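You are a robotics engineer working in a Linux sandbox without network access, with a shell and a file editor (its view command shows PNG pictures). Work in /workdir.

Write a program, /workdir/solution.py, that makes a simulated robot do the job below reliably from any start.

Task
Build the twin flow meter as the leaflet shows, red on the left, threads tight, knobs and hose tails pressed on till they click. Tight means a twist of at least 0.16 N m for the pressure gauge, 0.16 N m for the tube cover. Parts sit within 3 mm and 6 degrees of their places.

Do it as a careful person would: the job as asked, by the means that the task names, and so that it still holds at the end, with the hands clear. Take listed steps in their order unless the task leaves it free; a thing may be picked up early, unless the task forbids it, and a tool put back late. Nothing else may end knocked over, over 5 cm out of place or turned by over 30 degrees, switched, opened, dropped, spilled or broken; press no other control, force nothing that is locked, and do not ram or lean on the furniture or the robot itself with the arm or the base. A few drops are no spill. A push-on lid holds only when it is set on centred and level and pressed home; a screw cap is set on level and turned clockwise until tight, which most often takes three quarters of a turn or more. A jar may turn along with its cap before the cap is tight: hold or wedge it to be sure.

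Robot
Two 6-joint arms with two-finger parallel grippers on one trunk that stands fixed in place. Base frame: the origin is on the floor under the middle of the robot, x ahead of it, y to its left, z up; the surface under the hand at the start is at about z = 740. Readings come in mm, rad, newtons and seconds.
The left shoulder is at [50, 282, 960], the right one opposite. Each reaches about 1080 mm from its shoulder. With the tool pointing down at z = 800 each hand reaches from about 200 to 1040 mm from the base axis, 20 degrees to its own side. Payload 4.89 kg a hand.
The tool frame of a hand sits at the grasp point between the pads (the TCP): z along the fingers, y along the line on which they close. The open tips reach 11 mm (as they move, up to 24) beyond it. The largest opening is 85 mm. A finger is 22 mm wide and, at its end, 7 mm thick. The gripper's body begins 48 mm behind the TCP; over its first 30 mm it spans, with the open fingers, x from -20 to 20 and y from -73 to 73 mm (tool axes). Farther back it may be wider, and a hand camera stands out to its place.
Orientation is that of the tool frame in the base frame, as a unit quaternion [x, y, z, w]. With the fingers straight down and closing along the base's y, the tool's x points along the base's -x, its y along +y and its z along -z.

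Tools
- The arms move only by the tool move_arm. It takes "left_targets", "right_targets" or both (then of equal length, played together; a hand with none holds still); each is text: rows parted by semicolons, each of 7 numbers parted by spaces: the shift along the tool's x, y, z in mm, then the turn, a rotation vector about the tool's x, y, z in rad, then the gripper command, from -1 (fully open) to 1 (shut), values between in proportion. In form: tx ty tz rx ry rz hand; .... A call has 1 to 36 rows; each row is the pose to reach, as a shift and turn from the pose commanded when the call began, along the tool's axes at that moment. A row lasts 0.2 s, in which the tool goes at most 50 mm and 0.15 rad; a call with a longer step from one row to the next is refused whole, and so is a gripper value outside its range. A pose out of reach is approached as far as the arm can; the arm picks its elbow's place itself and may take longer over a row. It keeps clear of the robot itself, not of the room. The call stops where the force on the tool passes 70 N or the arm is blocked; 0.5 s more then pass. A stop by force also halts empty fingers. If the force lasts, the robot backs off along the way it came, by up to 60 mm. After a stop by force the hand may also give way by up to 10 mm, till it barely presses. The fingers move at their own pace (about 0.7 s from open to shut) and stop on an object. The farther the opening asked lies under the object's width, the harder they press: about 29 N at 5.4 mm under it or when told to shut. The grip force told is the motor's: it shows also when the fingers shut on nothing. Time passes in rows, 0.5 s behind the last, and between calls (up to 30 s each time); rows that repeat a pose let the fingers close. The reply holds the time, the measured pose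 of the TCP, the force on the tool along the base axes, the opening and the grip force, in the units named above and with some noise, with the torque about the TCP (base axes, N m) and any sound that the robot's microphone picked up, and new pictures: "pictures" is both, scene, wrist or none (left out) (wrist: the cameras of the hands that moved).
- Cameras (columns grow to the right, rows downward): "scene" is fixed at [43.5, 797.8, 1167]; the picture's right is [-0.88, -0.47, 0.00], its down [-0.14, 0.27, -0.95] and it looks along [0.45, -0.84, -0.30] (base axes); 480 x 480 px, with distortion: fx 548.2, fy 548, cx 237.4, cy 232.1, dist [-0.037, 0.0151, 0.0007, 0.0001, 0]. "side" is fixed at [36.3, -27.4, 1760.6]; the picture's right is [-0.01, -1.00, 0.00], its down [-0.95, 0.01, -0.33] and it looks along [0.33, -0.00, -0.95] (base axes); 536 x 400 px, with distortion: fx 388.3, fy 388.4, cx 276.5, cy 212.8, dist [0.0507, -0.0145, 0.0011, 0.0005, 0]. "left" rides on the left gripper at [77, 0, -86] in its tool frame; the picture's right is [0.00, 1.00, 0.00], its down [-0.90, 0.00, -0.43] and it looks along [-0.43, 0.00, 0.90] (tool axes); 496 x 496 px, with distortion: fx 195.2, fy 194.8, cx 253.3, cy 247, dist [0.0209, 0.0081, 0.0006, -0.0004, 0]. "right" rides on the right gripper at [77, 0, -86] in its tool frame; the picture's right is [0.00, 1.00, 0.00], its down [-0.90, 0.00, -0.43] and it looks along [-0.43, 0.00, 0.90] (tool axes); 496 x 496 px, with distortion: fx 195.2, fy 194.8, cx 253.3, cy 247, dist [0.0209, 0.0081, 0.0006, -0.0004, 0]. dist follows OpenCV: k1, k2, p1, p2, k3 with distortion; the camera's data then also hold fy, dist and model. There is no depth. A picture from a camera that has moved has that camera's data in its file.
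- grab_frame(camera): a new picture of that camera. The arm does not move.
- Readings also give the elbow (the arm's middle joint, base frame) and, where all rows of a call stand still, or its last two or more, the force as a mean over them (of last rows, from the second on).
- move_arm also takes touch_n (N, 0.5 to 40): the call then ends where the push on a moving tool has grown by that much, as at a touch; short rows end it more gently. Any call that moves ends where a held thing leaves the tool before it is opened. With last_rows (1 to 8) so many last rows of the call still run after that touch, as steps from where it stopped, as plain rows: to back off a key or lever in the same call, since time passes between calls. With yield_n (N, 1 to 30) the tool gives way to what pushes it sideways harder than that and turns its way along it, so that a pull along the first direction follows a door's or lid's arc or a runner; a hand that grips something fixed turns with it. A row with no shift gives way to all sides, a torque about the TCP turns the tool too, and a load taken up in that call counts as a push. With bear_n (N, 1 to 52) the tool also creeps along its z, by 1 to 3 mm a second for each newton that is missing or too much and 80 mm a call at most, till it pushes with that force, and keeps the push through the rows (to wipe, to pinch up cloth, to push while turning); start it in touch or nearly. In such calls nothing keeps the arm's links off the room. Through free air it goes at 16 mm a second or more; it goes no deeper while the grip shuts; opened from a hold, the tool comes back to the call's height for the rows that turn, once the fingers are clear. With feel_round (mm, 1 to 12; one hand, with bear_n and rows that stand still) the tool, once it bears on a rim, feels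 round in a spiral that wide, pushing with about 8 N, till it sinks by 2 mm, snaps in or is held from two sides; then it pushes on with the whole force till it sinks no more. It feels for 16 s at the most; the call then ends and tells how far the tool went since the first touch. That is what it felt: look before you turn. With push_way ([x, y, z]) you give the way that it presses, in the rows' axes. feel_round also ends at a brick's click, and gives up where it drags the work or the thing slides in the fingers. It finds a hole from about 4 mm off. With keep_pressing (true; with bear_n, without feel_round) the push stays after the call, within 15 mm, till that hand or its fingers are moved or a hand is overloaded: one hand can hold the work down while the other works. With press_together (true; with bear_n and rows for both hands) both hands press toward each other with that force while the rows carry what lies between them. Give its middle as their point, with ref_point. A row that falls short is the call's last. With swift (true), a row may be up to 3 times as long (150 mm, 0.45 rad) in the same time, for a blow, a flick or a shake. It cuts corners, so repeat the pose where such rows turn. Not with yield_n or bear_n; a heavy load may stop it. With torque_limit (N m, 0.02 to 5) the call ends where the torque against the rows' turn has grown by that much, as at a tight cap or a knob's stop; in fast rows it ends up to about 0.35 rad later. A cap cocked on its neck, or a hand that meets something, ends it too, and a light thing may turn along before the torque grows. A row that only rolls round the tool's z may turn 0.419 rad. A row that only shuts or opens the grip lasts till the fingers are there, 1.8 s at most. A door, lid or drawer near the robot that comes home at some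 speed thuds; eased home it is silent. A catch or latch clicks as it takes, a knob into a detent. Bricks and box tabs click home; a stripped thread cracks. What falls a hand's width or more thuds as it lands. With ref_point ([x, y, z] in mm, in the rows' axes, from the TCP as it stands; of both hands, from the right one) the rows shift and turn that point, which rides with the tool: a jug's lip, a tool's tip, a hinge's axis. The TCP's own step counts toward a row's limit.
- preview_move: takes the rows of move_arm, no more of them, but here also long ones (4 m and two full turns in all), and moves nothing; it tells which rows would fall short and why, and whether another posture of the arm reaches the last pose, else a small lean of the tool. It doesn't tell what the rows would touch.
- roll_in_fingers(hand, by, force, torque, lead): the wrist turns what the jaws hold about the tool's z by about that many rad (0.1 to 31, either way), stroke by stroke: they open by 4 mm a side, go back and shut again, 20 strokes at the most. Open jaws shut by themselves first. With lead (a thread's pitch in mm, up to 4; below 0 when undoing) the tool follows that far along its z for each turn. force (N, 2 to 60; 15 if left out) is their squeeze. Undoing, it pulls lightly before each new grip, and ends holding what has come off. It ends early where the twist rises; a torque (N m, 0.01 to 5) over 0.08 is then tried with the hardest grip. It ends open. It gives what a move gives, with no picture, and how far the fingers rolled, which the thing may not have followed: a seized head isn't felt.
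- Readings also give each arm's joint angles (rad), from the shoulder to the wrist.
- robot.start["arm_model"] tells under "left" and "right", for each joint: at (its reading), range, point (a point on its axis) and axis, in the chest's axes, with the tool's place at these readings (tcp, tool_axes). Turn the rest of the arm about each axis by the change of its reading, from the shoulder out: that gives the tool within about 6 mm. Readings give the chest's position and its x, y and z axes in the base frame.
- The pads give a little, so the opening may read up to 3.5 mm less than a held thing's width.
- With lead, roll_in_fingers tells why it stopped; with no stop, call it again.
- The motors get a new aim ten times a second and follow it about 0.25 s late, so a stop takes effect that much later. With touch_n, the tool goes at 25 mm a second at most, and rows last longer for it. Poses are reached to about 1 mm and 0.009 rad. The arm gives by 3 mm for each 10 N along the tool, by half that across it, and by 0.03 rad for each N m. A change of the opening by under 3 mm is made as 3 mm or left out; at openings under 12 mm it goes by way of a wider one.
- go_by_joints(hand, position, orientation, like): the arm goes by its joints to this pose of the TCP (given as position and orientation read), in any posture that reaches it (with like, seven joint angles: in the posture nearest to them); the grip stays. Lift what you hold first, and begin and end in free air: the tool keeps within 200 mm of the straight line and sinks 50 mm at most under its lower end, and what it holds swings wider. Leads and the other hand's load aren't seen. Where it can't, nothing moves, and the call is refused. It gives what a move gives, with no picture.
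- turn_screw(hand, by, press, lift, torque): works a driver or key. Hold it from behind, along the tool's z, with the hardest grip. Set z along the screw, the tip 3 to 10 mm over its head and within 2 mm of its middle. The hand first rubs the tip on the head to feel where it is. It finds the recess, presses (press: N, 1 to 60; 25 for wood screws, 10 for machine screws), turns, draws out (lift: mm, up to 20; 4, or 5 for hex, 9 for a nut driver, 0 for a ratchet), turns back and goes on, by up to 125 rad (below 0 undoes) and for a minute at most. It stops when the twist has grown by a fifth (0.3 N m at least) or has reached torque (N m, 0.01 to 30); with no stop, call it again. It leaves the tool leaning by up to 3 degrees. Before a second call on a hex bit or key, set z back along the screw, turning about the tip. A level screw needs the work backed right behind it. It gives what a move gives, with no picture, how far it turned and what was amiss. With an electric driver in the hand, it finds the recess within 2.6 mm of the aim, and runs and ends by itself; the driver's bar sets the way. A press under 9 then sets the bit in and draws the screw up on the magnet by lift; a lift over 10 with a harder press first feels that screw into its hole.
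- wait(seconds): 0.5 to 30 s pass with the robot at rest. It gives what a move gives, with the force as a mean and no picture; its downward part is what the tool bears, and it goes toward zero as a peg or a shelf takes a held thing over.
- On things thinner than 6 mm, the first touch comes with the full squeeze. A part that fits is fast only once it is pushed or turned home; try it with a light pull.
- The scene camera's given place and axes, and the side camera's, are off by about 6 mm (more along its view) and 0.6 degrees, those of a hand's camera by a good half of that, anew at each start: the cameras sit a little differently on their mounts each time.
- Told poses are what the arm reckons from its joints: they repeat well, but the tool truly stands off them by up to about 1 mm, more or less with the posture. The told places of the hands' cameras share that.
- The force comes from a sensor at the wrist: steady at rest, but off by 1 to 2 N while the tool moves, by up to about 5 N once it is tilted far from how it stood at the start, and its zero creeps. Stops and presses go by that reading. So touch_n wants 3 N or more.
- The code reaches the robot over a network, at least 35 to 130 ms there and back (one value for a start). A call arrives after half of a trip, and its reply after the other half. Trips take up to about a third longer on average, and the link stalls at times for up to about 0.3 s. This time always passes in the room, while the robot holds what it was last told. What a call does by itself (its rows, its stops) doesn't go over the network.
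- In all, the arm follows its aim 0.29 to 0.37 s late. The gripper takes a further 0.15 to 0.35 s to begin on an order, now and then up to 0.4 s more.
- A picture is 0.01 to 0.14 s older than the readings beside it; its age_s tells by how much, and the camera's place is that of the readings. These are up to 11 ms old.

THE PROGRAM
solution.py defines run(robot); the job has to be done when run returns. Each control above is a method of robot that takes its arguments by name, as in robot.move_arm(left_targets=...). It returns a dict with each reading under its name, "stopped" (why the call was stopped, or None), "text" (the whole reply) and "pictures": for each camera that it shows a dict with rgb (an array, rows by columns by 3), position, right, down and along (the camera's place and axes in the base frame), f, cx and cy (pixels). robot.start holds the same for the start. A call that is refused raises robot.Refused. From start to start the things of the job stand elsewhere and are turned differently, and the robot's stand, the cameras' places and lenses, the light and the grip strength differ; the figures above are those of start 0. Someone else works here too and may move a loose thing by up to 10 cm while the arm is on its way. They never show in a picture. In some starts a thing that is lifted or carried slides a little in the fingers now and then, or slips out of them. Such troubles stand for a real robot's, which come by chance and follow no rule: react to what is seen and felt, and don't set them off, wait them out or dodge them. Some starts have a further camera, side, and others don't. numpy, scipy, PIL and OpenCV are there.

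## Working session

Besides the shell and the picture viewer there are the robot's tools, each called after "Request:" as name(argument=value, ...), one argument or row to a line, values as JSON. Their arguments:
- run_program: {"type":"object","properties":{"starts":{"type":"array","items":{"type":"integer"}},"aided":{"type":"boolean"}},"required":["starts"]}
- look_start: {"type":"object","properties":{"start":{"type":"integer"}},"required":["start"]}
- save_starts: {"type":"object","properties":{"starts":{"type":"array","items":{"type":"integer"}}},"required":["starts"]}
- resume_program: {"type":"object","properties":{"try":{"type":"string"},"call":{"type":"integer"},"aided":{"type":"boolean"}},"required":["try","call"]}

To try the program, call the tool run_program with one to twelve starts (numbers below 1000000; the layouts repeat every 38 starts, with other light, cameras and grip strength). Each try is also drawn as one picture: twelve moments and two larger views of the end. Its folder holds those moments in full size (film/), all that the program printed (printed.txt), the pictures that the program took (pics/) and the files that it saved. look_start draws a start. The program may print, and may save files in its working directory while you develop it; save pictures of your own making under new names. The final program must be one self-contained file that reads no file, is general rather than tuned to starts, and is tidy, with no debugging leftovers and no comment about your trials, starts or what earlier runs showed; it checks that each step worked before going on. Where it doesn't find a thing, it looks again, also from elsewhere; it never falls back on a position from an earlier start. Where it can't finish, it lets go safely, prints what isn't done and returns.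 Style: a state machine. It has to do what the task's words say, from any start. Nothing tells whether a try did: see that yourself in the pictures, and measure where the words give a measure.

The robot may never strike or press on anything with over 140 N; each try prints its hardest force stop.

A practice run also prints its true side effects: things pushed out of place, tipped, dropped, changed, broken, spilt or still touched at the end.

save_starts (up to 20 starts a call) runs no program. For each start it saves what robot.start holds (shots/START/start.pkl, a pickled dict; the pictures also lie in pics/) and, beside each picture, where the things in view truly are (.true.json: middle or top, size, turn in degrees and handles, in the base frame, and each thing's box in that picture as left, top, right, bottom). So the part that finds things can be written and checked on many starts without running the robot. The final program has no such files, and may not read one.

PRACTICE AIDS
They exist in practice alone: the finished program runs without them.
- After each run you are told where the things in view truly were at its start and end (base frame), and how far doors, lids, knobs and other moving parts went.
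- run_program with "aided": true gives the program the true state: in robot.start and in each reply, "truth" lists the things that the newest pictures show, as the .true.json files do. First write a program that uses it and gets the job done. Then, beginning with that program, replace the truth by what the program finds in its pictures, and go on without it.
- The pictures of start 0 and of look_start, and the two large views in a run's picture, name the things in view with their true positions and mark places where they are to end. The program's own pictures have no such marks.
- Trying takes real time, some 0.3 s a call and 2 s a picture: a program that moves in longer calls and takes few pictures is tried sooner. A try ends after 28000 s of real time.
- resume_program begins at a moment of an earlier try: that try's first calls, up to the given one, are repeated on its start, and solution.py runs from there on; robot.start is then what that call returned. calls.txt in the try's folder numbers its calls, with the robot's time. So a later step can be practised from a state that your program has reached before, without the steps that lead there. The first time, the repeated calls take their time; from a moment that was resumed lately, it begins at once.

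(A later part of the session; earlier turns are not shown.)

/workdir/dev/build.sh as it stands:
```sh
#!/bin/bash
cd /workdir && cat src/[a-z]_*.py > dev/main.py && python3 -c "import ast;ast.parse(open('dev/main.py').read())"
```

```bash
cd /workdir && cat src/e_parts.py src/f_bench.py
```

```text
# --------------------------------------------------------------------------
# Finding the parts
# --------------------------------------------------------------------------

# Clear plastic draws what is behind it toward a grey; in judging that, brightness counts less than colour.
CLEAR_TINT = np.float32([125, 135, 138])
SUBDUED = np.float32(np.eye(3) - 0.6 / 3)


def silhouette(kind, foot, axis, eye):
    """Outline points of one or many poses of a part, their outward normals, and how much of each is seen.

    A point lies on a flank (end 0, flare to either side) or on the rounded rim at the low or high end
    (end -1 or 1), where the spread places it along the rim and a flare turns it into the corner.
    """
    height, radius, rounding, end, spread, flare = kind.template
    along = np.sum((eye - foot) * axis, -1, keepdims=True)
    toward = eye - foot - along * axis
    off_axis = np.maximum(norm(toward), 1)[..., None]
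    basis = np.stack([axis, toward / off_axis, np.cross(axis, toward / off_axis)], -2)
    rise = along - height
    reach = np.hypot(rise, off_axis)
    sideways = spread * abs(rise) / reach + flare
    perspective = (abs(flare) * radius / np.maximum(off_axis, radius))
    normals = unit(np.stack([end * off_axis / reach, perspective - end * rise / reach, sideways], -1))
    points = unit(normals * np.float32([0, 1, 1])) * (radius - rounding)[:, None] + normals * rounding[:, None]
    points[..., 0] += height
    low, high, widest = kind.widest[:3]
    exit_height = height + (np.sqrt(np.maximum(widest ** 2 - points[..., 2] ** 2, 0)) - points[..., 1]) * rise / off_axis
    behind = (radius < widest) & (np.maximum(height, exit_height) > low + 0.5) & (np.minimum(height, exit_height) < high - 0.5)
    behind |= (off_axis < radius) & (end * rise <= 0)
    behind |= (height < kind.sunk) & (axis[..., 2:] > 0.95)
    lengths = np.where(end == 0, off_axis / reach, np.hypot(1, spread * rise / reach) / np.hypot(1, spread))
    return foot[..., None, :] + points @ basis, normals @ basis, ~behind * lengths


def part_outline(part, view):
    points, normals, seen = silhouette(part.kind, part.foot, part.axis, view.place)
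    return Outline(points, normals, seen * view.shows(points), part.kind.colours)


def likeness(kind, feet, axes, views, margin):
    """For many poses: the evidence along their outlines, and its mean from 0 to 1.

    An outline is borne out where the right colour lies just inside of it and another just outside.
    """
    totals, counts = np.zeros((2, len(kind.colours), len(feet)))
    for view in views:
        points, normals, seen = silhouette(kind, np.float32(feet), np.float32(axes), np.float32(view.place))
        step = np.float32(margin * norm(feet[0] - view.place) / view.focal[0])
        inner = view.project(points - normals * np.minimum(step, 0.7 * kind.template[1])[:, None])
        outer = view.project(points + normals * step)
        seen = seen * sample(view.unhidden, outer, cv2.INTER_NEAREST)
        around = sample(view.image, outer)
        change = sample(view.image, inner) - around
        for index, (name, which) in enumerate(kind.colours):
            if name == "clear":
                veil, shift = (CLEAR_TINT - around[:, which]) @ SUBDUED, change[:, which] @ SUBDUED
                along = np.sum(shift * unit(veil), -1)
                stray = norm(shift - np.clip(along, 0, 0.7 * norm(veil))[..., None] * unit(veil))
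                fit = np.clip(along / (2 + 0.2 * norm(veil)), 0, 1) / (1 + (stray / 15) ** 2)
            else:
                inside, outside = (sample(view.colour(name), pixels[:, which]) for pixels in (inner, outer))
                fit = inside * np.minimum(norm(change[:, which]) / 45, 1) * (1 - 0.6 * outside)
            totals[index] += np.sum(fit * seen[:, which], 1)
            counts[index] += seen[:, which].sum(1)
    marker = [name for name, _ in kind.colours].index(kind.pieces[kind.marker].colour)
    quality = np.sqrt(totals.sum(0) / (counts.sum(0) + 3) * totals[marker] / (counts[marker] + 3))
    return (quality - 0.2) * counts.sum(0) ** 0.3, quality


def nearest_views(views, point, count):
    return sorted((view for view in views if view.shows(point)), key=lambda view: norm(view.place - point))[:count]


RESTING_AXES = np.array([UP] * 4 + [heading(degrees) for degrees in range(0, 360, 12)] +
                        [unit(heading(degrees) + 1.4 * UP) for degrees in range(0, 360, 30)])


def search_pose(kind, spot, views, floor, axes=RESTING_AXES):
    """Finds the pose most like the pictures, with the marker piece near a spot and the lowest point on the floor.

    Each axis starts a line of ever finer guesses, and the worse lines are dropped on the way.
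    The floor is a range of heights.
    """
    random = np.random.default_rng(0)
    marker = kind.marker_height
    rims = np.array([(height - marker, piece.radius) for piece in kind.pieces for height in piece[:2]])
    spots = np.resize(spot, axes.shape)
    for lines, scale in ((24, 1), (14, 0.8), (8, 0.6), (5, 0.45), (4, 0.35), (3, 0.25), (2, 0.17), (1, 0.1)):
        count = len(axes)
        jitter = random.normal(0, 1, (2, count, 1 + 200 // (count + 2), 3))
        jitter[:, :, 0] = 0
        spots = (spots[:, None] + 4 * scale * jitter[0]).reshape(-1, 3)
        axes = unit(axes[:, None] + min(scale, 0.4) * 8 / kind.length * jitter[1]).reshape(-1, 3)
        under = np.min(np.column_stack([axes[:, 2], -norm(axes[:, :2])]) @ rims.T, 1)
        spots[:, 2] = np.clip(spots[:, 2] + under, *floor) - under
        evidence, quality = likeness(kind, spots - marker * axes, axes, views, 1.2 + 1.8 * scale)
        unsteady = np.clip(5 * np.minimum(abs(axes[:, 2]), norm(axes[:, :2])) - 1, 0, 1)
        evidence *= 1 - np.where((axes[:, 2] > 0) & (kind.most_lean > 30), 0.03, 0.25) * unsteady
        best = evidence.reshape(count, -1).argmax(1) + np.arange(count) * jitter.shape[2]
        best = best[np.argsort(-evidence[best])[:lines]]
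        spots, axes = spots[best], axes[best]
        if quality.max() < 0.3 - 0.12 * scale:
            break
    return Part(kind, spots[0] - marker * axes[0], axes[0], quality[best[0]])


def fit_part(part, views, shift=(3, 3, 3), tilt=(15, 15), tool=None, reaches=(3, 2, 1.5, 1.5)):
    """Fits a part to edges; it may shift by some mm and tilt by some hundredths of a rad.

    It shifts along the base's axes, and tilts upward and sideways. In a tool it shifts along the axes of that,
    and tilts toward a pad and along the pads.
    """
    axes, ways = (np.eye(3), upright_frame(part.axis)) if tool is None else (tool, frame(part.axis, tool[:, 1]))

    def posed(state):
        axis = unit(part.axis + ways[:, :2] @ state[3:] / 100)
        return Part(part.kind, part.middle + axes @ state[:3] - axis * part.kind.length / 2, axis)

    state, _ = fit_edges(views, lambda state, view: part_outline(posed(state), view), np.zeros(5), (*shift, *tilt), reaches)
    fitted = posed(state)
    fitted.quality = quality_of(fitted, views)
    return fitted


def quality_of(part, views):
    return likeness(part.kind, part.foot[None], part.axis[None], views, 1.4)[1][0]


def bore_sign(knob, views):
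    """Above zero if the knob's foot shows the dark bore, below zero if it shows a plain face."""
    ring = 7.5 * np.array([heading(degrees) for degrees in range(0, 360, 30)]) @ upright_frame(knob.axis).T
    middle = knob.foot + np.vstack([0.25 * ring, np.zeros(3)])
    total = 0
    for view in views:
        facing = unit(knob.foot - view.place) @ knob.axis
        if facing > 0.25 and view.shows(knob.foot):
            inner, outer = (sample(view.image, view.project(points)).max(1) for points in (middle, knob.foot + ring))
            total += (0.8 - np.mean(inner) / np.median(outer)) * (facing * 200 / norm(knob.foot - view.place)) ** 2
    return total


def right_way_up(part, views):
    """Tells the foot from the top where the outline hardly does: a knob by its bore, a filter by its chamfer."""
    if part.kind in (RED_KNOB, GREEN_KNOB):
        return max((part, part.flipped()), key=lambda sense: bore_sign(sense, views))
    return part


def fit_load(hand, view):
    """Where the load sits in the fingers; it may have slid out a little or turned between the pads."""
    load, pads = hand.load, UP * (tip_length(hand.width) - 6)
    slips = np.array(list(itertools.product((0, 3, 6, 9), np.arange(-0.42, 0.43, 0.07))))
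    turns = turn(slips[:, 1:] * LEFT)
    feet = hand.pose.to_base(pads + turns @ (load.foot - pads) + slips[:, :1] * UP)
    axes = turns @ load.axis @ hand.pose.axes.T
    best = np.argmax(likeness(load.kind, feet, axes, [view], 2)[1] - abs(slips) @ (0.025, 0.5))
    guess = Part(load.kind, feet[best], axes[best])
    return fit_part(guess, [view], (1.5, 1, 0.5), (0.5, 2), hand.pose.axes).held_in(hand.pose)


class Votes:
    """For a grid of places over the bench, the share of views that show a colour there; near views count most."""

    def __init__(self, views, grid, nearness=4):
        self.views, self.grid = views, np.float32(grid)
        self.pixels = [view.project(self.grid) for view in views]
        weights = [sample(view.unhidden, pixels, cv2.INTER_NEAREST)
                   * (200 / norm(self.grid - np.float32(view.place))) ** nearness
                   for view, pixels in zip(views, self.pixels)]
        self.weights = np.array(weights) / (sum(weights) + 1e-6)

    def share(self, colour):
        return sum(sample(view.colour(colour), pixels) * weight
                   for view, pixels, weight in zip(self.views, self.pixels, self.weights))

    def spots(self, kind, allowed):
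        """The places that show as a blob of the colour and size of the kind's marker piece, the clearest first."""
        piece = kind.pieces[kind.marker]
        size = 0.6 * piece.radius / norm(self.grid[1, 0, 0] - self.grid[0, 0, 0])
        heat = ndimage.gaussian_filter(self.share(piece.colour), (size, size, 1))
        heat = (heat - 0.7 * ndimage.gaussian_filter(heat, (2 * size, 2 * size, 0))) * allowed
        flat = heat.max(2)
        while flat.max() > 0.02:
            row, column = map(int, np.unravel_index(flat.argmax(), flat.shape))
            yield self.grid[row, column, heat[row, column].argmax()]
            cv2.circle(flat, (column, row), round(3 + size), 0, -1)


# --------------------------------------------------------------------------
# The bench
# --------------------------------------------------------------------------

# The bench's frame has its origin in the middle of the blue mat's top, with x away from the robot.
TABLE_BOX = ((-160, -900, -60), (330, 900, -MAT_HEIGHT))
MAT_BOXES = [((-125, low, -MAT_HEIGHT), (125, high, 0)) for low, high in ((-205, 205), (230, 700), (-700, -230))]
HOLDERS = {kind: [(x, y, 16, radius) for y in ys] for kind, x, ys, radius in (
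    (GAUGE, 85, [0], 9), (TAIL, 20, [143, -143], 8.5), (TUBE, 88, [110, -110], 12.5), (COVER, 80, [175, -175], 13))}
LEAFLET_FOOT, LEAFLET_NORMAL = np.array([135.5, 0, -MAT_HEIGHT]), unit(np.array([-265.0, 0, 193]))
TALLEST_NEIGHBOUR = 105.0
ROBOT_PLATE = ((-300, -600, 0), (155, 600, 830))


def find_mat(views, block):
    """The bench's frame, from the blue mat as the nearest views show it."""
    grid = np.float32(block.place + lattice(np.arange(-250, 350), np.arange(-400, 400), [-BLOCK_HEIGHT])[:, :, 0])
    blue = np.uint8(Votes(views, grid, nearness=8).share("blue mat") > 0.6)
    contours, _ = cv2.findContours(cv2.morphologyEx(blue, cv2.MORPH_OPEN, np.ones((9, 9))),
                                   cv2.RETR_EXTERNAL, cv2.CHAIN_APPROX_SIMPLE)
    for (column, row), size, degrees in map(cv2.minAreaRect, contours):
        if norm(np.sort(size) - (249, 409)) < 15:
            return Pose(grid[0, 0] + (row, column, 0), turn(-UP * math.radians((degrees + 45) % 90 - 45)))
    raise Trouble("the blue mat is not to be seen")


class Bench:
    """What stands where: block, mats, holders, the neighbours' things, and the loose and the mounted parts."""

    def __init__(self, block, mat):
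        self.block, self.mat = block, mat
        self.loose, self.mounted = [], []
        self.cells = mat.to_base(lattice(np.arange(-123, 124, 3), np.arange(-468, 469, 3), [0])[:, :, 0])
        self.clutter = np.zeros(self.cells.shape[:2], np.float32)

    def parts(self):
        return self.loose + [part.carried_to(self.block) for part in self.mounted]

    def transit_floor(self):
        """The height above which hands and loads pass over everything."""
        return 20 + max([self.mat.place[2] + TALLEST_NEIGHBOUR] + [part.extent()[1] for part in self.parts()])

    def support(self, points):
        """The height of the table, mat or block under each point."""
        heights = self.mat.place[2] - MAT_HEIGHT
        for pose, boxes in ((self.mat, MAT_BOXES), (self.block, BLOCK_BOXES[:1])):
            local = pose.to_local(points)[..., :2]
            for low, high in boxes:
                heights = np.where(np.all((local > low[:2]) & (local < high[:2]), -1), pose.place[2] + high[2], heights)
        return heights

    def floor_range(self, spot, kind):
        """The heights between which the lowest point of a part at this spot can lie."""
        offsets = np.linspace(-1, 1, 7) * (kind.length / 2 + 3)
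        heights = self.support(spot + lattice(offsets, offsets, [0]))
        heights = heights[heights <= max(spot[2], heights.min())]
        return heights.min() - 1, heights.max() + 5

    def solids(self, near, reach=190):
        """Distance functions of all that comes within reach of a point."""
        def in_frame(pose, distance, *shape):
            return lambda points: distance(pose.to_local(points), *shape)

        solids = [partial(box_distance, low=ROBOT_PLATE[0], high=ROBOT_PLATE[1])]
        solids += [in_frame(self.mat, lambda local: (local - LEAFLET_FOOT) @ LEAFLET_NORMAL)]
        for pose, boxes, posts in ((self.mat, [TABLE_BOX] + MAT_BOXES, sum(HOLDERS.values(), [])),
                                   (self.block, BLOCK_BOXES, FITTINGS)):
            solids += [in_frame(pose, box_distance, *box) for box in boxes]
            solids += [in_frame(pose, cylinder_distance, np.array([x, y, 0]), UP, height, radius)
                       for x, y, height, radius in posts]
        solids += [part.distance for part in self.parts()]
        return [solid for solid in solids if solid(near) < reach]

    def intrusion(self, points):
        """How deep the points dip, all told, into what seems to stand on the neighbouring mats."""
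        local = self.mat.to_local(points)
        heights = sample(self.clutter, ((local - self.mat.to_local(self.cells[0, 0])) / 3)[..., 1::-1])
        return np.sum(np.clip(heights - local[..., 2], 0, 15) * (heights > 0))

    def bare_pixels(self, view):
        """Where a view shows the smooth, plain colour of a neighbouring mat."""
        image = np.log(cv2.GaussianBlur(view.image, (0, 0), 1.0) + 15)
        tint = image - image.mean(2, keepdims=True)
        cells = self.cells[::3, ::3]
        pixels = view.project(cells[view.shows(cells)])
        plain = np.zeros(image.shape[:2], bool)
        for name in MATS if len(pixels) else ():
            examples = sample(tint, pixels)[sample(view.colour(name), pixels) > 0.3]
            if len(examples) > 10:
                plain |= norm(tint - np.median(examples, 0)) < 0.13
        smooth = norm(cv2.morphologyEx(image, cv2.MORPH_GRADIENT, np.ones((3, 3)))) < 0.14
        return np.float32(plain & smooth & (view.image.max(2) > 45))

    def map_clutter(self, views):
        """Estimates heights on the neighbouring mats: a place is free if bare mat is seen through it."""
        beside = abs(self.mat.to_local(self.cells)[..., 1]) > 233
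        levels = np.arange(2, TALLEST_NEIGHBOUR, 4)
        grid = np.float32(self.cells[beside][:, None] + np.outer(levels, UP))
        free, weight, count = np.zeros((3, *grid.shape[:2]))
        for view in views:
            eye, pixels = np.float32(view.place), view.project(grid)
            behind = self.mat.to_local(eye + (grid - eye) * (eye[2] - self.mat.place[2]) / (eye - grid)[..., 2:])
            on_mat = (abs(behind[..., 0]) < 122) & (abs(abs(behind[..., 1]) - 217.5) > 16)
            seen = on_mat * sample(view.unhidden, pixels, cv2.INTER_NEAREST) / norm(grid - eye) ** 2
            free += seen * sample(self.bare_pixels(view), pixels)
            weight += seen
            count += seen > 0
        gain = np.cumsum((0.45 * np.exp(-levels / 60) - free / (weight + 1e-12)) * np.minimum(count / 3, 1) - 0.03, 1)
        heights = np.zeros_like(self.clutter)
        heights[beside] = (levels[gain.argmax(1)] + 2) * (gain.max(1) > 0.3)
        for part in self.loose:
            heights[np.min([part.distance(self.cells + UP * level) for level in (0, 10, 20)], 0) < 9] = 0
        heights = cv2.morphologyEx(heights, cv2.MORPH_CLOSE, np.ones((5, 5)))
        self.clutter = cv2.GaussianBlur(cv2.dilate(heights, np.ones((5, 5))), (0, 0), 1.0)

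    def settled(self, part, views):
        """A part that all but stands or lies on something flat is fitted again as doing just that."""
        kind, level = part.kind, self.support(part.at(np.linspace(0.2, 0.8, 3) * part.kind.length))
        slack = 2 + 260 / kind.length
        if part.lean < slack:
            flat = Part(kind, part.middle - UP * kind.length / 2, UP)
        elif abs(part.lean - 90) < slack and np.ptp(level) == 0:
            axis = unit(part.axis * [1, 1, 0])
            flat = Part(kind, part.middle - axis * kind.length / 2, axis)
        else:
            return part
        floors = self.floor_range(part.middle, kind)
        drops = np.array([floors[0] + 1, floors[1] - 5]) + self.holder_lift(flat) - flat.extent()[0]
        drop = drops[abs(drops).argmin()]
        if abs(drop) > 3.5:
            return part
        flat.foot = flat.foot + UP * drop
        return fit_part(flat, views, (3, 3, 0.05), (0.05, 0.05 if flat.lean < 45 else 15), reaches=(2, 1.5))

    def in_holder(self, part):
        place = self.mat.to_local(part.foot)[:2]
        return part.lean < 8 and any(math.dist(place, holder[:2]) < 6 for holder in HOLDERS.get(part.kind, ()))

    def holder_lift(self, part):
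        return {GAUGE: 4, TAIL: 2}.get(part.kind, 0) * self.in_holder(part)

    def taken(self, point):
        """Whether the point lies in the block, over its coloured patches, or in a part that is known."""
        return (block_distance(self.block, point) < 2 or any(part.distance(point) < 1 for part in self.parts())
                or box_distance(self.block.to_local(point), (-46, -26, 0), (-12, 26, 30)) < 0)

    def credit(self, part):
        """By how much a sighting passes; parts are often in their holders, seldom far off or on the block."""
        x, y, _ = self.mat.to_local(part.middle)
        if not -165 < x < 126 or self.taken(part.middle):
            return -1
        on_block = part.extent()[0] > self.block.place[2] - 25
        return (part.quality - part.kind.least_quality
                + 0.15 * self.in_holder(part) - 0.3 * on_block - 0.0012 * max(abs(y) - 215, 0))

    def convincing(self, sightings):
        """The sightings that pass, the best first, and none twice."""
        kept = []
        for part in sorted(sightings, key=self.credit, reverse=True):
            if self.credit(part) > 0 and all(other.distance(part.at(part.kind.marker_height)) > 1
                                             and other.distance(part.middle) > 1 for other in kept):
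                kept.append(part)
        return kept

    def find_parts(self, views, wanted):
        """Looks for a part of each wanted kind, the large ones first; it looks on while one is in doubt."""
        grid = self.mat.to_base(lattice(np.arange(-168, 130, 3), np.arange(-399, 400, 3), np.arange(-7, 54, 3)))
        votes, rise = Votes(views, grid), grid[..., 2] - self.support(grid)
        self.loose = []
        for kind in sorted(dict.fromkeys(wanted), key=lambda kind: -kind.radius):
            in_holders = [self.mat.to_base((x, y, kind.marker_height + 1)) for x, y, _, _ in HOLDERS.get(kind, ())]
            blobs = votes.spots(kind, (rise > 1) & (rise < kind.marker_height + kind.radius + 15))
            count, sightings = wanted.count(kind), []
            for index, spot in enumerate(itertools.chain(in_holders, itertools.islice(blobs, 150))):
                if index > 14 and sum(self.credit(part) > 0.17 for part in sightings) >= count:
                    break
                near = nearest_views(views, spot, 6)
                if len(near) > 1 and not self.taken(spot):
                    part = search_pose(kind, spot, near, self.floor_range(spot, kind))
                    if part.quality > 0.8 * kind.least_quality:
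                        sightings = self.convincing(sightings + [fit_part(part, near)])
            self.loose += [self.refined(part, nearest_views(views, part.middle, 6), views)
                           for part in sightings[:count]]

    def refined(self, part, views, seen_in):
        part = right_way_up(self.settled(part, views), views)
        part.seen_in = seen_in
        return part

    def look_closer(self, part, fresh):
        """Puts a better fit in place of a loose part, from fresh views of one hand and its earlier ones."""
        kind = part.kind
        views = fresh + nearest_views([view for view in part.seen_in if view.hand is fresh[0].hand], part.middle, 3)
        rival = search_pose(kind, part.at(kind.marker_height), views, self.floor_range(part.middle, kind))
        own, rival = (self.refined(fit_part(guess, views), views, part.seen_in) for guess in (part, rival))
        best = rival if rival.quality > own.quality + 0.06 else own
        if quality_of(best, fresh) < 0.8 * kind.least_quality:
            raise Trouble(f"the {kind.name} is not where it was")
        self.loose[self.loose.index(part)] = best
        return best
```

```bash
cd /workdir && cat src/g_grasps.py dev/trace.py dev/lg.sh dev/ed.py dev/try.sh
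```

```text
# --------------------------------------------------------------------------
# Choosing grasps and placements
# --------------------------------------------------------------------------

MOST_TILT = 47.0
OTHER_ARM_POSTS = np.array([[60.0, 420.0], [50.0, 282.0]])


class Purpose(Enum):
    SEAT = auto()
    PASS_ON = auto()
    MOVE = auto()


class Grasp(NamedTuple):
    cost: float
    pose: Pose
    width: float         # of the part between the pads
    gap: float           # opening on the way in
    standoff: float      # length of the straight way in
    purpose: Purpose
    part: Part = None


def variants(cost, tips, axes, width, standoff, purpose):
    """One way to hold a part, with the camera to either side and with a wide or a narrow opening."""
    place = tips - axes[:, 2] * tip_length(width)
    return [Grasp(cost + extra + 5 * (purpose is Purpose.PASS_ON and side > 0), Pose(place, axes * [side, side, 1]),
                  width, width + play, standoff, purpose)
            for side in (1, -1) for play, extra in ((10, 0), (6, 4))]


def side_depths(kind):
    """How far the tips may go past the axis of a lying part, each with its cost."""
    deepest = min(kind.radius - 2, kind.radius / 2 + 0.6)
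    return [(deepest, 0), (0.65 * deepest, 6)]


def flank_grasps(kind, pitch):
    """Ways to hold a part by its flanks, in its own frame, with the tool at so many degrees to its axis."""
    z = -turn(LEFT * math.radians(pitch)) @ UP
    axes = np.column_stack([np.cross(LEFT, z), LEFT, z])
    balance = kind.marker_height if kind is TAIL else kind.length / 2
    ways = []
    if pitch <= kind.most_lean:
        middle = (kind.end_grip + kind.length) / 2
        ways += [(0.4 * pitch + 1.5 * less + abs(aside),
                  UP * middle + z * (middle - kind.end_grip - less) + axes[:, 0] * aside, Purpose.SEAT)
                 for less in (0, 1.5, 3) for aside in ((0, 4, -4) if kind.radius < 15 else (0,))]
    if pitch == 90:
        ways += [(15 + 2 * rank + extra, UP * height + z * depth, Purpose.PASS_ON)
                 for rank, height in enumerate(kind.side_grips) for depth, extra in side_depths(kind)]
    if pitch >= 40:
        corner = PAD_HALF_WIDTH * np.sign(90 - pitch) * axes[:, 0]
        ways += [(45 + extra, UP * (balance + shift) - AHEAD * depth - corner, Purpose.MOVE)
                 for shift in np.arange(-4, 4.5) * (1 + kind.length / 20) for depth, extra in side_depths(kind)]
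    heights, surface = np.arange(0.5, kind.length), Part(kind, np.zeros(3), UP).points()
    for cost, tips, purpose in ways:
        x, _, beyond = Pose(tips, axes).to_local(np.outer(heights, UP)).T
        radii = kind.radii(heights) * (abs(x) < PAD_HALF_WIDTH) * (beyond < 0)
        touched = heights[radii > max(radii.max() - 2, 0)]
        if len(touched) >= 5:
            if purpose is Purpose.MOVE:
                cost += 0.5 * abs(touched.mean() - balance) + max(10 - len(touched), 0)
            standoff = 22 + min(max((tips - surface) @ z), 2 * kind.radius)
            yield from variants(cost, tips, axes, 2 * radii.max(), standoff, purpose)


def end_grasps(kind, skew, tilt):
    """Ways to hold a short part by its two ends, in its own frame; a tilted pad fits into a narrow gap."""
    axes = turn(AHEAD * skew) @ turn(UP * tilt) @ frame(-AHEAD, LEFT)
    corner = PAD_HALF_WIDTH * np.sign(tilt) * axes[:, 0]
    depth = kind.radius - 2.5 if tilt else side_depths(kind)[0][0]
    for aside in (0, 2, -2) if kind.length < 60 else ():
        tips = UP * kind.length / 2 - AHEAD * depth + LEFT * aside + corner
        ends = Pose(tips, axes).to_local(np.outer([0, kind.length], UP))
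        if abs(ends[:, 0]).max() < PAD_HALF_WIDTH - 1 and ends[:, 2].max() < -1:
            yield from variants(60 + 2 * abs(aside) + 20 * abs(skew), tips, axes,
                                kind.length + 5 * abs(skew), 22 + 2 * kind.radius, Purpose.MOVE)


@cache
def local_grasps(kind):
    """All ways to hold a part in its own frame, in groups of one direction of approach."""
    groups = [flank_grasps(kind, pitch) for pitch in (0, 10, 20, 30, 40, 50, 60, 75, 90, 105, 120, 135)]
    groups += [end_grasps(kind, skew, tilt) for skew in (0, 0.15, -0.15) for tilt in (0, 0.6, -0.6)]
    return [group for group in map(list, groups) if group]


def grasps(part):
    """All ways to hold a part with the tool not too far from upright, in the base frame."""
    senses = [part, part.flipped()] if part.kind.symmetric else [part]
    for sense, degrees in itertools.product(senses, range(0, 360, 15)):
        own = Pose(sense.foot, upright_frame(sense.axis) @ turn(UP * math.radians(degrees)))
        for group in local_grasps(part.kind):
            tilt = degrees_between(own.axes @ group[0].pose.axes[:, 2], -UP)
            for grasp in group if tilt <= MOST_TILT else ():
                yield grasp._replace(cost=grasp.cost + 0.15 * tilt + 0.002 * tilt ** 2, part=sense,
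                                     pose=Pose(own.to_base(grasp.pose.place), own.axes @ grasp.pose.axes))


def cheapest_first(costs, surcharge):
    """Yields indices and totals in the order of cost plus surcharge, working out as few surcharges as it can."""
    queue = [(cost, index, False) for index, cost in enumerate(costs) if cost < math.inf]
    heapq.heapify(queue)
    while queue:
        cost, index, final = heapq.heappop(queue)
        if final:
            yield index, cost
        elif (extra := surcharge(index)) < math.inf:
            heapq.heappush(queue, (cost + extra, index, True))


def crowding(solids, points):
    """For sets of points, a cost that grows as they near the solids, and has no bound where they would touch."""
    gaps = np.maximum([solid(points).min(-1) for solid in solids], 0)
    return np.where(gaps.min(0) > 0.5, np.sum(40 * np.exp(-gaps / 1.2) + 6 * np.exp(-gaps / 6), 0), math.inf)


def arm_strain(hand, pose):
    """A cost for turning to a pose and for nearing the arm's limits; without bound beyond them."""
    outliers = np.vstack([pose.to_base([(90, 0, -100), (0, 0, -100)]), hand.wrist_points(pose)])
    room = norm((outliers * -hand.mirror * [-1, 1, -1])[:, None, :2] - OTHER_ARM_POSTS).min()
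    if room < 105 or not hand.reaches(pose):
        return math.inf
    roll = hand.roll(pose)
    return abs(roll - hand.roll(hand.pose)) + 8 * max(abs(roll) - 2.3, 0) + 0.3 * max(140 - room, 0)


def ranked_grasps(bench, hand, part):
    """Yields the grasps of a part that are free for a hand, the best first, with their full costs."""
    options, solids = list(grasps(part)), bench.solids(part.middle)
    tips = np.array([grasp.pose.to_base(tip_points(round(grasp.gap))) for grasp in options])
    at_tips = crowding(bench.solids(part.middle, 40 + part.kind.length / 2), tips)

    def surcharge(index):
        grasp = options[index]
        strain = max(arm_strain(hand, grasp.pose.backed(distance)) for distance in (0, grasp.standoff))
        if strain == math.inf:
            return strain
        points = grasp.pose.to_base(hand_points(round(grasp.gap)))
        sweep = np.vstack([points - grasp.pose.axes[:, 2] * distance for distance in (0, 12, grasp.standoff)])
        return strain + max(crowding(solids, sweep) - at_tips[index], 0) + 3 * math.sqrt(bench.intrusion(points))

    for index, cost in cheapest_first([grasp.cost for grasp in options] + at_tips, surcharge):
        yield options[index]._replace(cost=cost)


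def placement(load, foot, axes):
    """The tool's pose that brings its load to a foot and to axes; their x is toward where the tool then points."""
    toward = UP if abs(load.axis[2]) < 0.9 else AHEAD
    tool = axes @ frame(load.axis, toward).T
    return Pose(foot - tool @ load.foot, tool)


def ranked_placements(bench, hand, targets):
    """Yields the tool's poses for targets of cost, foot and axes that are free for a hand, the best first."""
    def surcharge(index):
        pose = placement(hand.load, *targets[index][1:])
        strain = arm_strain(hand, pose)
        if strain == math.inf:
            return strain
        return strain + crowding(bench.solids(pose.place), pose.to_base(hand_points(round(hand.width + 8))) + 3 * UP)

    for index, _ in cheapest_first([cost for cost, _, _ in targets], surcharge):
        yield placement(hand.load, *targets[index][1:])


def free_spots(bench, kind, upright):
    """Targets for putting a part down on the blue mat; those with the most room around them cost least."""
    places = bench.mat.to_base(lattice(np.arange(-100, 101, 10), np.arange(-185, 186, 10), [0]).reshape(-1, 3))
    solids = [solid for solid in bench.solids(bench.mat.place, 400) if solid(places + UP * 3).max() > 25]
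    targets = []
    for degrees in range(0, 360, 30):
        axes = frame(UP, heading(degrees)) if upright else frame(heading(degrees), -UP)
        feet = places if upright else places + UP * kind.radius - axes[:, 2] * kind.length / 2
        spine = feet[:, None] + np.outer(np.linspace(3, kind.length - 3, 5), axes[:, 2])
        room = np.min([solid(spine).min(1) for solid in solids], axis=0) - kind.radius
        margin = (np.array([125, 205]) - abs(bench.mat.to_local(spine)[..., :2])).min((1, 2))
        costs = 1.5 * np.maximum(35 - room, 0) + 1.5 * np.maximum(35 - margin, 0)
        targets += [(cost, foot, axes) for cost, foot in zip(costs[room > 5], feet[room > 5])]
    return targets




# ---- development tracer (not part of the final file)
import pickle as _pickle, time as _time, traceback as _tb
_NAMES={'pressure gauge':GAUGE,'tube cover':COVER,'red valve knob':RED_KNOB,'green valve knob':GREEN_KNOB,'flow tube':TUBE,'hose tail':TAIL,'sintered filter':FILTER,'red float':RED_FLOAT,'green float':GREEN_FLOAT}
def _r(v,n=1): return np.round(np.asarray(v,float),n).tolist()
class _Spy:
    def __init__(s,robot):
        s.robot=robot; s.start=robot.start; s.Refused=robot.Refused; s.log=open('log.txt','w',buffering=1); s.tape=open('tape.pkl','wb'); s.n=0; s.t=0; s.truth=[]; s.shots=0
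        s.keep('start',{},robot.start)
    def say(s,*a): print(*a,file=s.log)
    def keep(s,name,kw,r):
        r=dict(r); r['pictures']={k:dict(p,rgb=cv2.imencode('.png',p['rgb'][:376])[1]) for k,p in (r.get('pictures') or {}).items() if name!='start'}
        _pickle.dump((name,kw,r),s.tape); s.tape.flush()
    def __getattr__(s,name):
        def call(**kw):
            s.n+=1
            try: r=getattr(s.robot,name)(**kw)
            except s.Refused as e: s.say('    REFUSED',name,e); s.keep(name,kw,{'refused':str(e)}); raise
            s.keep(name,kw,r); s.t=r.get('time_s',s.t)
            if name=='grab_frame': s.truth=r.get('truth',[]); s.shots+=1
            if name=='preview_move' and 'fall short' in r['text']: s.say('    #%d preview:'%s.n,r['text'][r['text'].index('fall short')-15:][:200].replace('\n',' '))
            if name=='move_arm':
                o={k:v for k,v in kw.items() if 'targets' not in k and k not in('swift','push_way')}
                notes=[l[:110] for l in r['text'].splitlines() if l.startswith(('heard','stopped')) or 'went since' in l or 'out of reach' in l]
                notes=[l.replace('the force on the tool changed by as much as was asked','touch').split('; the comm')[0] for l in notes]
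                for h in ('left','right'):
                    if h+'_targets' in kw:
                        s.say('    #%d %.1f %s%d %s w%.1f F%s Tz%.2f'%(s.n,s.t,h[0],kw[h+'_targets'].count(';')+1,_r(r[h+'_position']),r[h+'_width'],_r(r[h+'_contact_force'],0),r[h+'_wrist_torque'][2]),o or '',*notes)
            return r
        return call
    def err(s,p):
        T=[t for t in s.truth if _NAMES.get(t['name']) is p.kind]
        if not T: return 'no truth'
        t=min(T,key=lambda t:norm(p.middle-t['centre'])); return 'err%s lean %.0f/%s'%(_r(p.middle-t['centre']),p.lean,t['tilt'])
def _wrap(obj,name,after):
    f=getattr(obj,name)
    def g(*a,**k):
        r=f(*a,**k); after(r,*a); return r
    setattr(obj,name,g)
def run(robot):
    global fit_load
    spy=_Spy(robot); job=Job(spy); spy.job=job; say=spy.say; depth=[0]
    def traced(state,f):
        def g():
            if depth[0]: return f()
            say('%s %s #%d t%.0f pic%d %s'%(state.name,job.step if job.steps else '',spy.n,spy.t,spy.shots,job.hand.name if job.hand else '')); depth[0]=1
            try: return f()
            except Trouble as e: say('  TROUBLE',e); raise
            except Exception: say(_tb.format_exc()); raise
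            finally: depth[0]=0
        return g
    def grasp(g): return g and '%s c%.0f tilt%.0f w%.0f+%.0f'%(g.purpose.name,g.cost,degrees_between(g.pose.axes[:,2],-UP),g.width,g.gap-g.width)
    _wrap(job,'map',lambda r:say('  block',_r(block_state(job.bench.block)),'found',[(p.kind.name,_r(p.middle-job.middle,0),round(p.lean),round(float(p.quality),2)) for p in job.bench.loose]))
    _wrap(job,'choose',lambda r:job.steps and say('  chose',job.hand.name,grasp(job.grasp),_r(job.part.middle-job.middle,0)))
    _wrap(job,'inspect',lambda r:say('  seen q%.2f'%job.part.quality,spy.err(job.part),grasp(job.grasp)))
    _wrap(job,'check',lambda r:say('  checked',_r(getattr(job,'checked',0),2),[(_r(np.array(t['centre'])-job.bench.block.place),t['tilt']) for t in spy.truth if job.bench.mounted and _NAMES.get(t['name']) is job.bench.mounted[-1].kind and norm((np.array(t['centre'])-job.bench.block.to_base(job.bench.mounted[-1].foot))[:2])<20]))
    _wrap(job,'locate_block',lambda r,v:say('  block',_r(block_state(job.bench.block)),'q%.2f'%fit_edges([v],block_outline,block_state(job.bench.block),(.01,)*4,(1.5,)).quality))
    old=fit_load
    def fit_load(hand,view):
        p=old(hand,view); say('  load q%.2f'%p.quality,'moved',_r(p.foot-hand.load.foot),'prior',spy.err(hand.load.carried_to(hand.pose)),'fit',spy.err(p.carried_to(hand.pose))); return p
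    for st in State:
        if st is not State.DONE: setattr(job,st.name.lower(),traced(st,getattr(job,st.name.lower())))
    if 'SETUP' in globals(): SETUP(job)
    job.run(); say('END t%.0f'%spy.t,'left to do',len(job.steps))
#!/bin/bash
# lg.sh RUN_start : log without move lines, one line per state
grep -v '^    #' /workdir/runs/$1/log.txt | sed 's/np.float64//g' | awk '/^[A-Z]/{printf "\n%s",$0; next}{printf " |%s",$0}' | sed 's/  */ /g' | cut -c1-${2:-260}
def sub(path, old, new):
    path='/workdir/src/'+path if not path.startswith('/') else path
    s=open(path).read(); assert s.count(old)==1,(path,old,s.count(old)); open(path,'w').write(s.replace(old,new))
def between(path, a, b, new):
    "replace from a up to (not including) b; b None = to the end"
    path='/workdir/src/'+path if not path.startswith('/') else path
    s=open(path).read(); assert s.count(a)==1,(path,a,s.count(a)); i=s.index(a); j=s.index(b,i+1) if b else len(s)
    open(path,'w').write(s[:i]+new+s[j:])
#!/bin/bash
# solution.py = program + tracer (+ optional extra file)
cd /workdir && bash dev/build.sh && cat dev/main.py dev/trace.py $1 > solution.py && python3 -c "import solution" && wc -l dev/main.py
```

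```bash
cd /workdir && bash dev/lg.sh 012_start6 230 | head -90
```

```text
FIND_BLOCK left red knob #0 t0 pic0 
SURVEY left red knob #3 t2 pic2 
CALIBRATE left red knob #27 t15 pic18 
MAP left red knob #43 t41 pic22 right | block [320.4, -99.4, 785.3, 0.2] found [('gauge', [107.0, 15.0, -16.0], 47, 0.74), ('tube cover', [-16.0, -175.0, -16.0], 90, 0.65), ('tube cover', [-52.0, 263.0, -16.0], 90, 0.67), ('red kn
CHOOSE left red knob #43 t41 pic22 right | chose left SEAT c22 tilt10 w27+10 [-97.0, -89.0, -30.0]
INSPECT left red knob #45 t59 pic22 left | seen q0.94 err[0.2, -0.2, 1.1] lean 29/35 SEAT c20 tilt9 w27+10
PICK left red knob #54 t66 pic25 left
SEAT left red knob #58 t72 pic25 left | block [321.4, -100.1, 785.3, -0.0] q0.71 | load q0.73 moved [0.3, 0.6, 0.0] prior err[0.1, 1.1, 0.1] lean 0/5 fit err[0.8, 1.1, 0.0] lean 0/5
PRESS left red knob #64 t96 pic26 left
RELEASE left red knob #65 t100 pic26 left
CHECK left red knob #67 t102 pic26 left | block [320.1, -99.5, 785.3, 0.4] q0.92 | checked [8.5, 0.73] [([-29.1, 45.5, 17.7], 0)]
CHOOSE right green knob #69 t104 pic27 left | chose left SEAT c6 tilt0 w27+10 [-7.0, 148.0, -27.0]
INSPECT right green knob #70 t104 pic27 left | seen q0.83 err[0.2, -0.5, -0.7] lean 0/0 SEAT c6 tilt0 w27+10
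PICK right green knob #79 t110 pic30 left
SEAT right green knob #83 t117 pic30 left | block [320.1, -99.7, 785.3, 0.0] q0.78 | load q0.57 moved [-1.4, 0.2, -0.2] prior err[0.1, 0.1, -0.3] lean 0/0 fit err[0.2, -0.1, -0.1] lean 8/0
PRESS right green knob #89 t132 pic31 left
RELEASE right green knob #90 t134 pic31 left
CHECK right green knob #92 t137 pic31 left | block [320.2, -99.7, 785.3, -0.0] q0.90 | checked [8.5, 0.6] [([-28.2, -44.3, 17.7], 0)]
CHOOSE left hose tail #94 t139 pic32 left | chose right PASS_ON c35 tilt0 w17+10 [114.0, -218.0, -30.0]
INSPECT left hose tail #96 t142 pic32 right | seen q0.59 err[0.5, 1.2, 0.4] lean 91/92 PASS_ON c36 tilt1 w17+10
PICK left hose tail #105 t147 pic35 right
HAND_OVER left hose tail #109 t154 pic35 right | load q0.52 moved [-1.5, -0.0, -0.1] prior err[-0.1, -0.9, -0.9] lean 45/46 fit err[-0.1, 0.1, 0.3] lean 45/46
SEAT left hose tail #118 t168 pic36 left | block [319.8, -99.7, 785.3, 0.6] q0.82 | load q0.28 moved [-2.6, -0.0, -0.1] prior err[0.0, -0.3, 0.4] lean 0/1 fit err[0.9, -0.8, 0.4] lean 4/1
PRESS left hose tail #125 t181 pic37 left
RELEASE left hose tail #126 t184 pic37 left
CHECK left hose tail #128 t186 pic37 left | block [319.8, -99.4, 785.3, 0.5] q0.82 | checked [4.0, 0.68] [([-28.8, 88.4, 25.7], 0)]
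CHOOSE right hose tail #130 t188 pic38 left | chose left PASS_ON c41 tilt0 w17+10 [81.0, 162.0, -27.0]
INSPECT right hose tail #131 t188 pic38 left | seen q0.69 err[0.5, -0.1, 0.0] lean 90/90 PASS_ON c40 tilt0 w17+10
PICK right hose tail #140 t194 pic41 left
HAND_OVER right hose tail #144 t200 pic41 left | load q0.45 moved [0.4, 0.5, 0.1] prior err[-0.1, 0.1, 0.4] lean 45/45 fit err[0.3, 0.3, 0.1] lean 45/45
SEAT right hose tail #153 t214 pic42 right | block [319.8, -97.4, 785.3, 0.5] q0.82 | load q0.34 moved [-2.7, 0.4, -0.0] prior err[0.3, 0.2, 0.3] lean 0/0 fit err[1.3, 0.6, 0.3] lean 4/0
PRESS right hose tail #160 t233 pic43 right
RELEASE right hose tail #161 t236 pic43 right
CHECK right hose tail #163 t238 pic43 right | block [319.4, -97.4, 785.3, 0.4] q0.89 | checked [4.0, 0.72] [([-27.4, -89.6, 25.7], 0)]
CHOOSE filter #165 t240 pic44 right | chose right SEAT c13 tilt0 w11+10 [67.0, -161.0, -27.0]
INSPECT filter #166 t240 pic44 right | seen q0.61 err[0.2, 1.5, -0.7] lean 0/0 SEAT c12 tilt0 w11+10
PICK filter #175 t246 pic47 right
SEAT filter #179 t252 pic47 right | block [320.2, -98.2, 785.3, 0.7] q0.89 | load q0.41 moved [-0.3, -0.1, -0.0] prior err[-0.9, 1.1, -0.5] lean 0/1 fit err[-0.8, 0.8, -0.4] lean 0/1 | TROUBLE the filter did not go in
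RECOVER filter #184 t257 pic48 right
SEAT filter #184 t257 pic48 right | block [320.0, -98.8, 785.3, 0.3] q0.83 | load q0.39 moved [0.2, 0.2, 0.0] prior err[-1.0, 0.6, -0.6] lean 0/1 fit err[-0.8, 0.8, -0.6] lean 0/1
RELEASE filter #192 t268 pic49 right
CHECK filter #194 t270 pic49 right | block [320.2, -98.4, 785.3, 0.5] q0.87 | checked [1.0, 0.23] [([18.8, -0.6, 9.7], 0)]
CHOOSE gauge #196 t272 pic50 right | chose right SEAT c29 tilt17 w50+10 [107.0, 15.0, -16.0]
INSPECT gauge #197 t272 pic50 right | seen q0.80 err[0.7, 0.9, 0.0] lean 47/44 SEAT c29 tilt17 w50+10
PICK gauge #206 t278 pic53 right
SEAT gauge #210 t286 pic53 right | block [319.9, -98.3, 785.3, 0.2] q0.74 | load q0.71 moved [3.8, 0.8, 5.0] prior err[-0.4, -0.5, 0.2] lean 0/2 fit err[1.1, 2.0, -2.4] lean 8/2
SEAT gauge #213 t288 pic54 right | block [319.8, -97.8, 785.3, 0.6] q0.88 | load q0.71 moved [1.7, 0.7, 0.7] prior err[-1.4, 2.2, -0.7] lean 0/5 fit err[-1.2, 3.1, -0.7] lean 4/5
RELEASE gauge #222 t314 pic55 right
CHECK gauge #224 t316 pic55 right | block [320.1, -97.6, 785.3, 0.7] q0.94 | checked [23.5, 0.04] [([18.9, -1.4, 9.7], 0)]
REGRASP gauge #226 t318 pic56 right
SCREW gauge #228 t323 pic56 right | TROUBLE the fingers did not shut on the gauge
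RECOVER gauge #230 t326 pic56 right
CHECK gauge #231 t328 pic56 right | block [318.7, -98.0, 785.3, 1.3] q0.84 | checked [23.5, 0.15] [([20.3, -1.0, 9.7], 0)]
REGRASP gauge #233 t329 pic57 right
SCREW gauge #235 t333 pic57 right | TROUBLE the fingers did not shut on the gauge
RECOVER gauge #237 t336 pic57 right
CHECK gauge #238 t338 pic57 right | block [318.5, -98.1, 785.3, 1.0] q0.87 | checked [23.0, 0.14] [([20.5, -0.9, 9.7], 0)]
REGRASP gauge #240 t339 pic58 right
SCREW gauge #242 t343 pic58 right | TROUBLE the fingers did not shut on the gauge
RECOVER gauge #244 t346 pic58 right
CHECK gauge #245 t348 pic58 right | block [318.6, -98.0, 785.3, 0.8] q0.86 | checked [23.0, 0.15] [([20.4, -1.0, 9.7], 0)]
REGRASP gauge #247 t349 pic59 right
SCREW gauge #249 t352 pic59 right | TROUBLE the fingers did not shut on the gauge
RECOVER gauge #251 t356 pic59 right
CHECK gauge #252 t357 pic59 right | block [318.7, -98.0, 785.3, 0.7] q0.87 | checked [23.0, 0.14] [([20.3, -1.0, 9.7], 0)]
REGRASP gauge #254 t359 pic60 right
SCREW gauge #256 t362 pic60 right | TROUBLE the fingers did not shut on the gauge
RECOVER gauge #258 t366 pic60 right
CHECK gauge #259 t367 pic60 right | block [318.8, -98.1, 785.3, 1.0] q0.87 | checked [23.5, 0.14] [([20.2, -0.9, 9.7], 0)]
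REGRASP gauge #261 t368 pic61 right
SCREW gauge #263 t372 pic61 right | TROUBLE the fingers did not shut on the gauge
RECOVER gauge #265 t375 pic61 right
CHECK gauge #266 t377 pic61 right | block [318.8, -97.8, 785.3, 1.0] q0.84 | checked [23.0, 0.15] [([20.2, -1.2, 9.7], 0)]
REGRASP gauge #268 t378 pic62 right
SCREW gauge #270 t382 pic62 right | TROUBLE the fingers did not shut on the gauge
RECOVER gauge #272 t385 pic62 right
CHECK gauge #273 t387 pic62 right | block [318.7, -97.9, 785.3, 0.7] q0.88 | checked [24.0, 0.16] [([20.3, -1.1, 9.7], 0)]
REGRASP gauge #275 t388 pic63 right
SCREW gauge #277 t392 pic63 right | TROUBLE the fingers did not shut on the gauge
RECOVER gauge #279 t395 pic63 right
CHECK gauge #280 t396 pic63 right | block [318.4, -98.0, 785.3, 0.9] q0.86 | checked [24.5, 0.13] [([20.6, -1.0, 9.7], 0)]
REGRASP gauge #282 t398 pic64 right
SCREW gauge #284 t401 pic64 right | TROUBLE the fingers did not shut on the gauge
RECOVER gauge #286 t405 pic64 right
CHECK gauge #287 t406 pic64 right | block [318.7, -97.9, 785.3, 0.9] q0.86 | checked [23.5, 0.14] [([20.3, -1.1, 9.7], 0)]
REGRASP gauge #289 t407 pic65 right
SCREW gauge #291 t411 pic65 right | TROUBLE the fingers did not shut on the gauge
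RECOVER gauge #293 t415 pic65 right
CHECK gauge #294 t416 pic65 right | block [318.8, -97.9, 785.3, 0.8] q0.87 | checked [24.5, 0.14] [([20.2, -1.1, 9.7], 0)]
```

```bash
cd /workdir && bash dev/lg.sh 012_start1 200 | grep -n -B3 -A3 TROUBLE | head -70; ls runs/012_start6 runs/012_start6/film | head -40
```

```text
27-CHECK left hose tail #125 t163 pic37 right | block [368.9, 100.1, 785.4, 0.3] q0.88 | checked [2.5, 0.71] [([-26.9, 87.9, 25.6], 0)]
28-CHOOSE right hose tail #127 t165 pic38 right | chose right PASS_ON c37 tilt0 w17+10 [29.0, -148.0, -27.0]
29-INSPECT right hose tail #128 t165 pic38 right | seen q0.64 err[-0.4, 0.4, 0.1] lean 90/90 PASS_ON c34 tilt0 w17+10
30:PICK right hose tail #137 t171 pic41 right | TROUBLE the fingers met something on the way in
31-RECOVER right hose tail #139 t175 pic41 right
32-FIND_BLOCK right hose tail #140 t176 pic41 right
33-SURVEY right hose tail #143 t179 pic43 right
34-MAP right hose tail #179 t200 pic67 right | block [369.4, 101.0, 785.4, 0.1] found [('gauge', [128.0, -54.0, -15.0], 0, 0.72), ('tube cover', [120.0, 175.0, 16.0], 0, 0.35), ('tube cover', [120.0, -17
35-CHOOSE right hose tail #179 t200 pic67 right | chose right PASS_ON c41 tilt0 w17+10 [29.0, -149.0, -27.0]
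36-INSPECT right hose tail #181 t221 pic67 right | seen q0.56 err[-0.3, 0.3, 0.1] lean 90/90 PASS_ON c40 tilt0 w17+10
37:PICK right hose tail #190 t227 pic70 right | TROUBLE the fingers met something on the way in
38-RECOVER right hose tail #192 t231 pic70 right
39-FIND_BLOCK right hose tail #193 t232 pic70 right
40-SURVEY right hose tail #196 t236 pic72 right
41-MAP right hose tail #220 t250 pic88 right | block [369.7, 101.2, 785.4, 0.3] found [('gauge', [128.0, -54.0, -15.0], 0, 0.73), ('tube cover', [120.0, 175.0, 16.0], 0, 0.39), ('tube cover', [120.0, -17
42-CHOOSE right hose tail #220 t250 pic88 right | chose left PASS_ON c40 tilt0 w17+10 [29.0, -149.0, -27.0]
43-INSPECT right hose tail #222 t264 pic88 left | seen q0.67 err[0.0, 1.7, 0.1] lean 90/90 PASS_ON c42 tilt0 w17+6
44:PICK right hose tail #231 t270 pic91 left | TROUBLE the fingers met something on the way in
45-RECOVER right hose tail #233 t274 pic91 left
46-FIND_BLOCK right hose tail #234 t276 pic91 left
47-SURVEY right hose tail #237 t278 pic93 left
48-MAP right hose tail #261 t295 pic109 left | block [369.9, 100.2, 785.4, 0.2] found [('gauge', [128.0, -53.0, -15.0], 0, 0.71), ('tube cover', [120.0, 175.0, 15.0], 0, 0.4), ('tube cover', [120.0, -176
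49-CHOOSE right hose tail #261 t295 pic109 left | chose left PASS_ON c43 tilt0 w17+6 [29.0, -148.0, -27.0]
50-INSPECT right hose tail #263 t309 pic109 left | seen q0.64 err[0.2, 2.3, 0.1] lean 90/90 PASS_ON c42 tilt0 w17+6
51:PICK right hose tail #272 t316 pic112 left | TROUBLE the fingers met something on the way in
52-RECOVER right hose tail #274 t320 pic112 left
53-FIND_BLOCK right hose tail #275 t321 pic112 left
54-SURVEY right hose tail #278 t324 pic114 left
runs/012_start6:
calls.txt
film
film.png
log.txt
pics
printed.txt
solution.py
tape.pkl

runs/012_start6/film:
00_0s.png
01_17s.png
02_40s.png
03_71s.png
04_102s.png
05_132s.png
06_160s.png
07_203s.png
08_246s.png
09_291s.png
10_368s.png
11_429s.png
```

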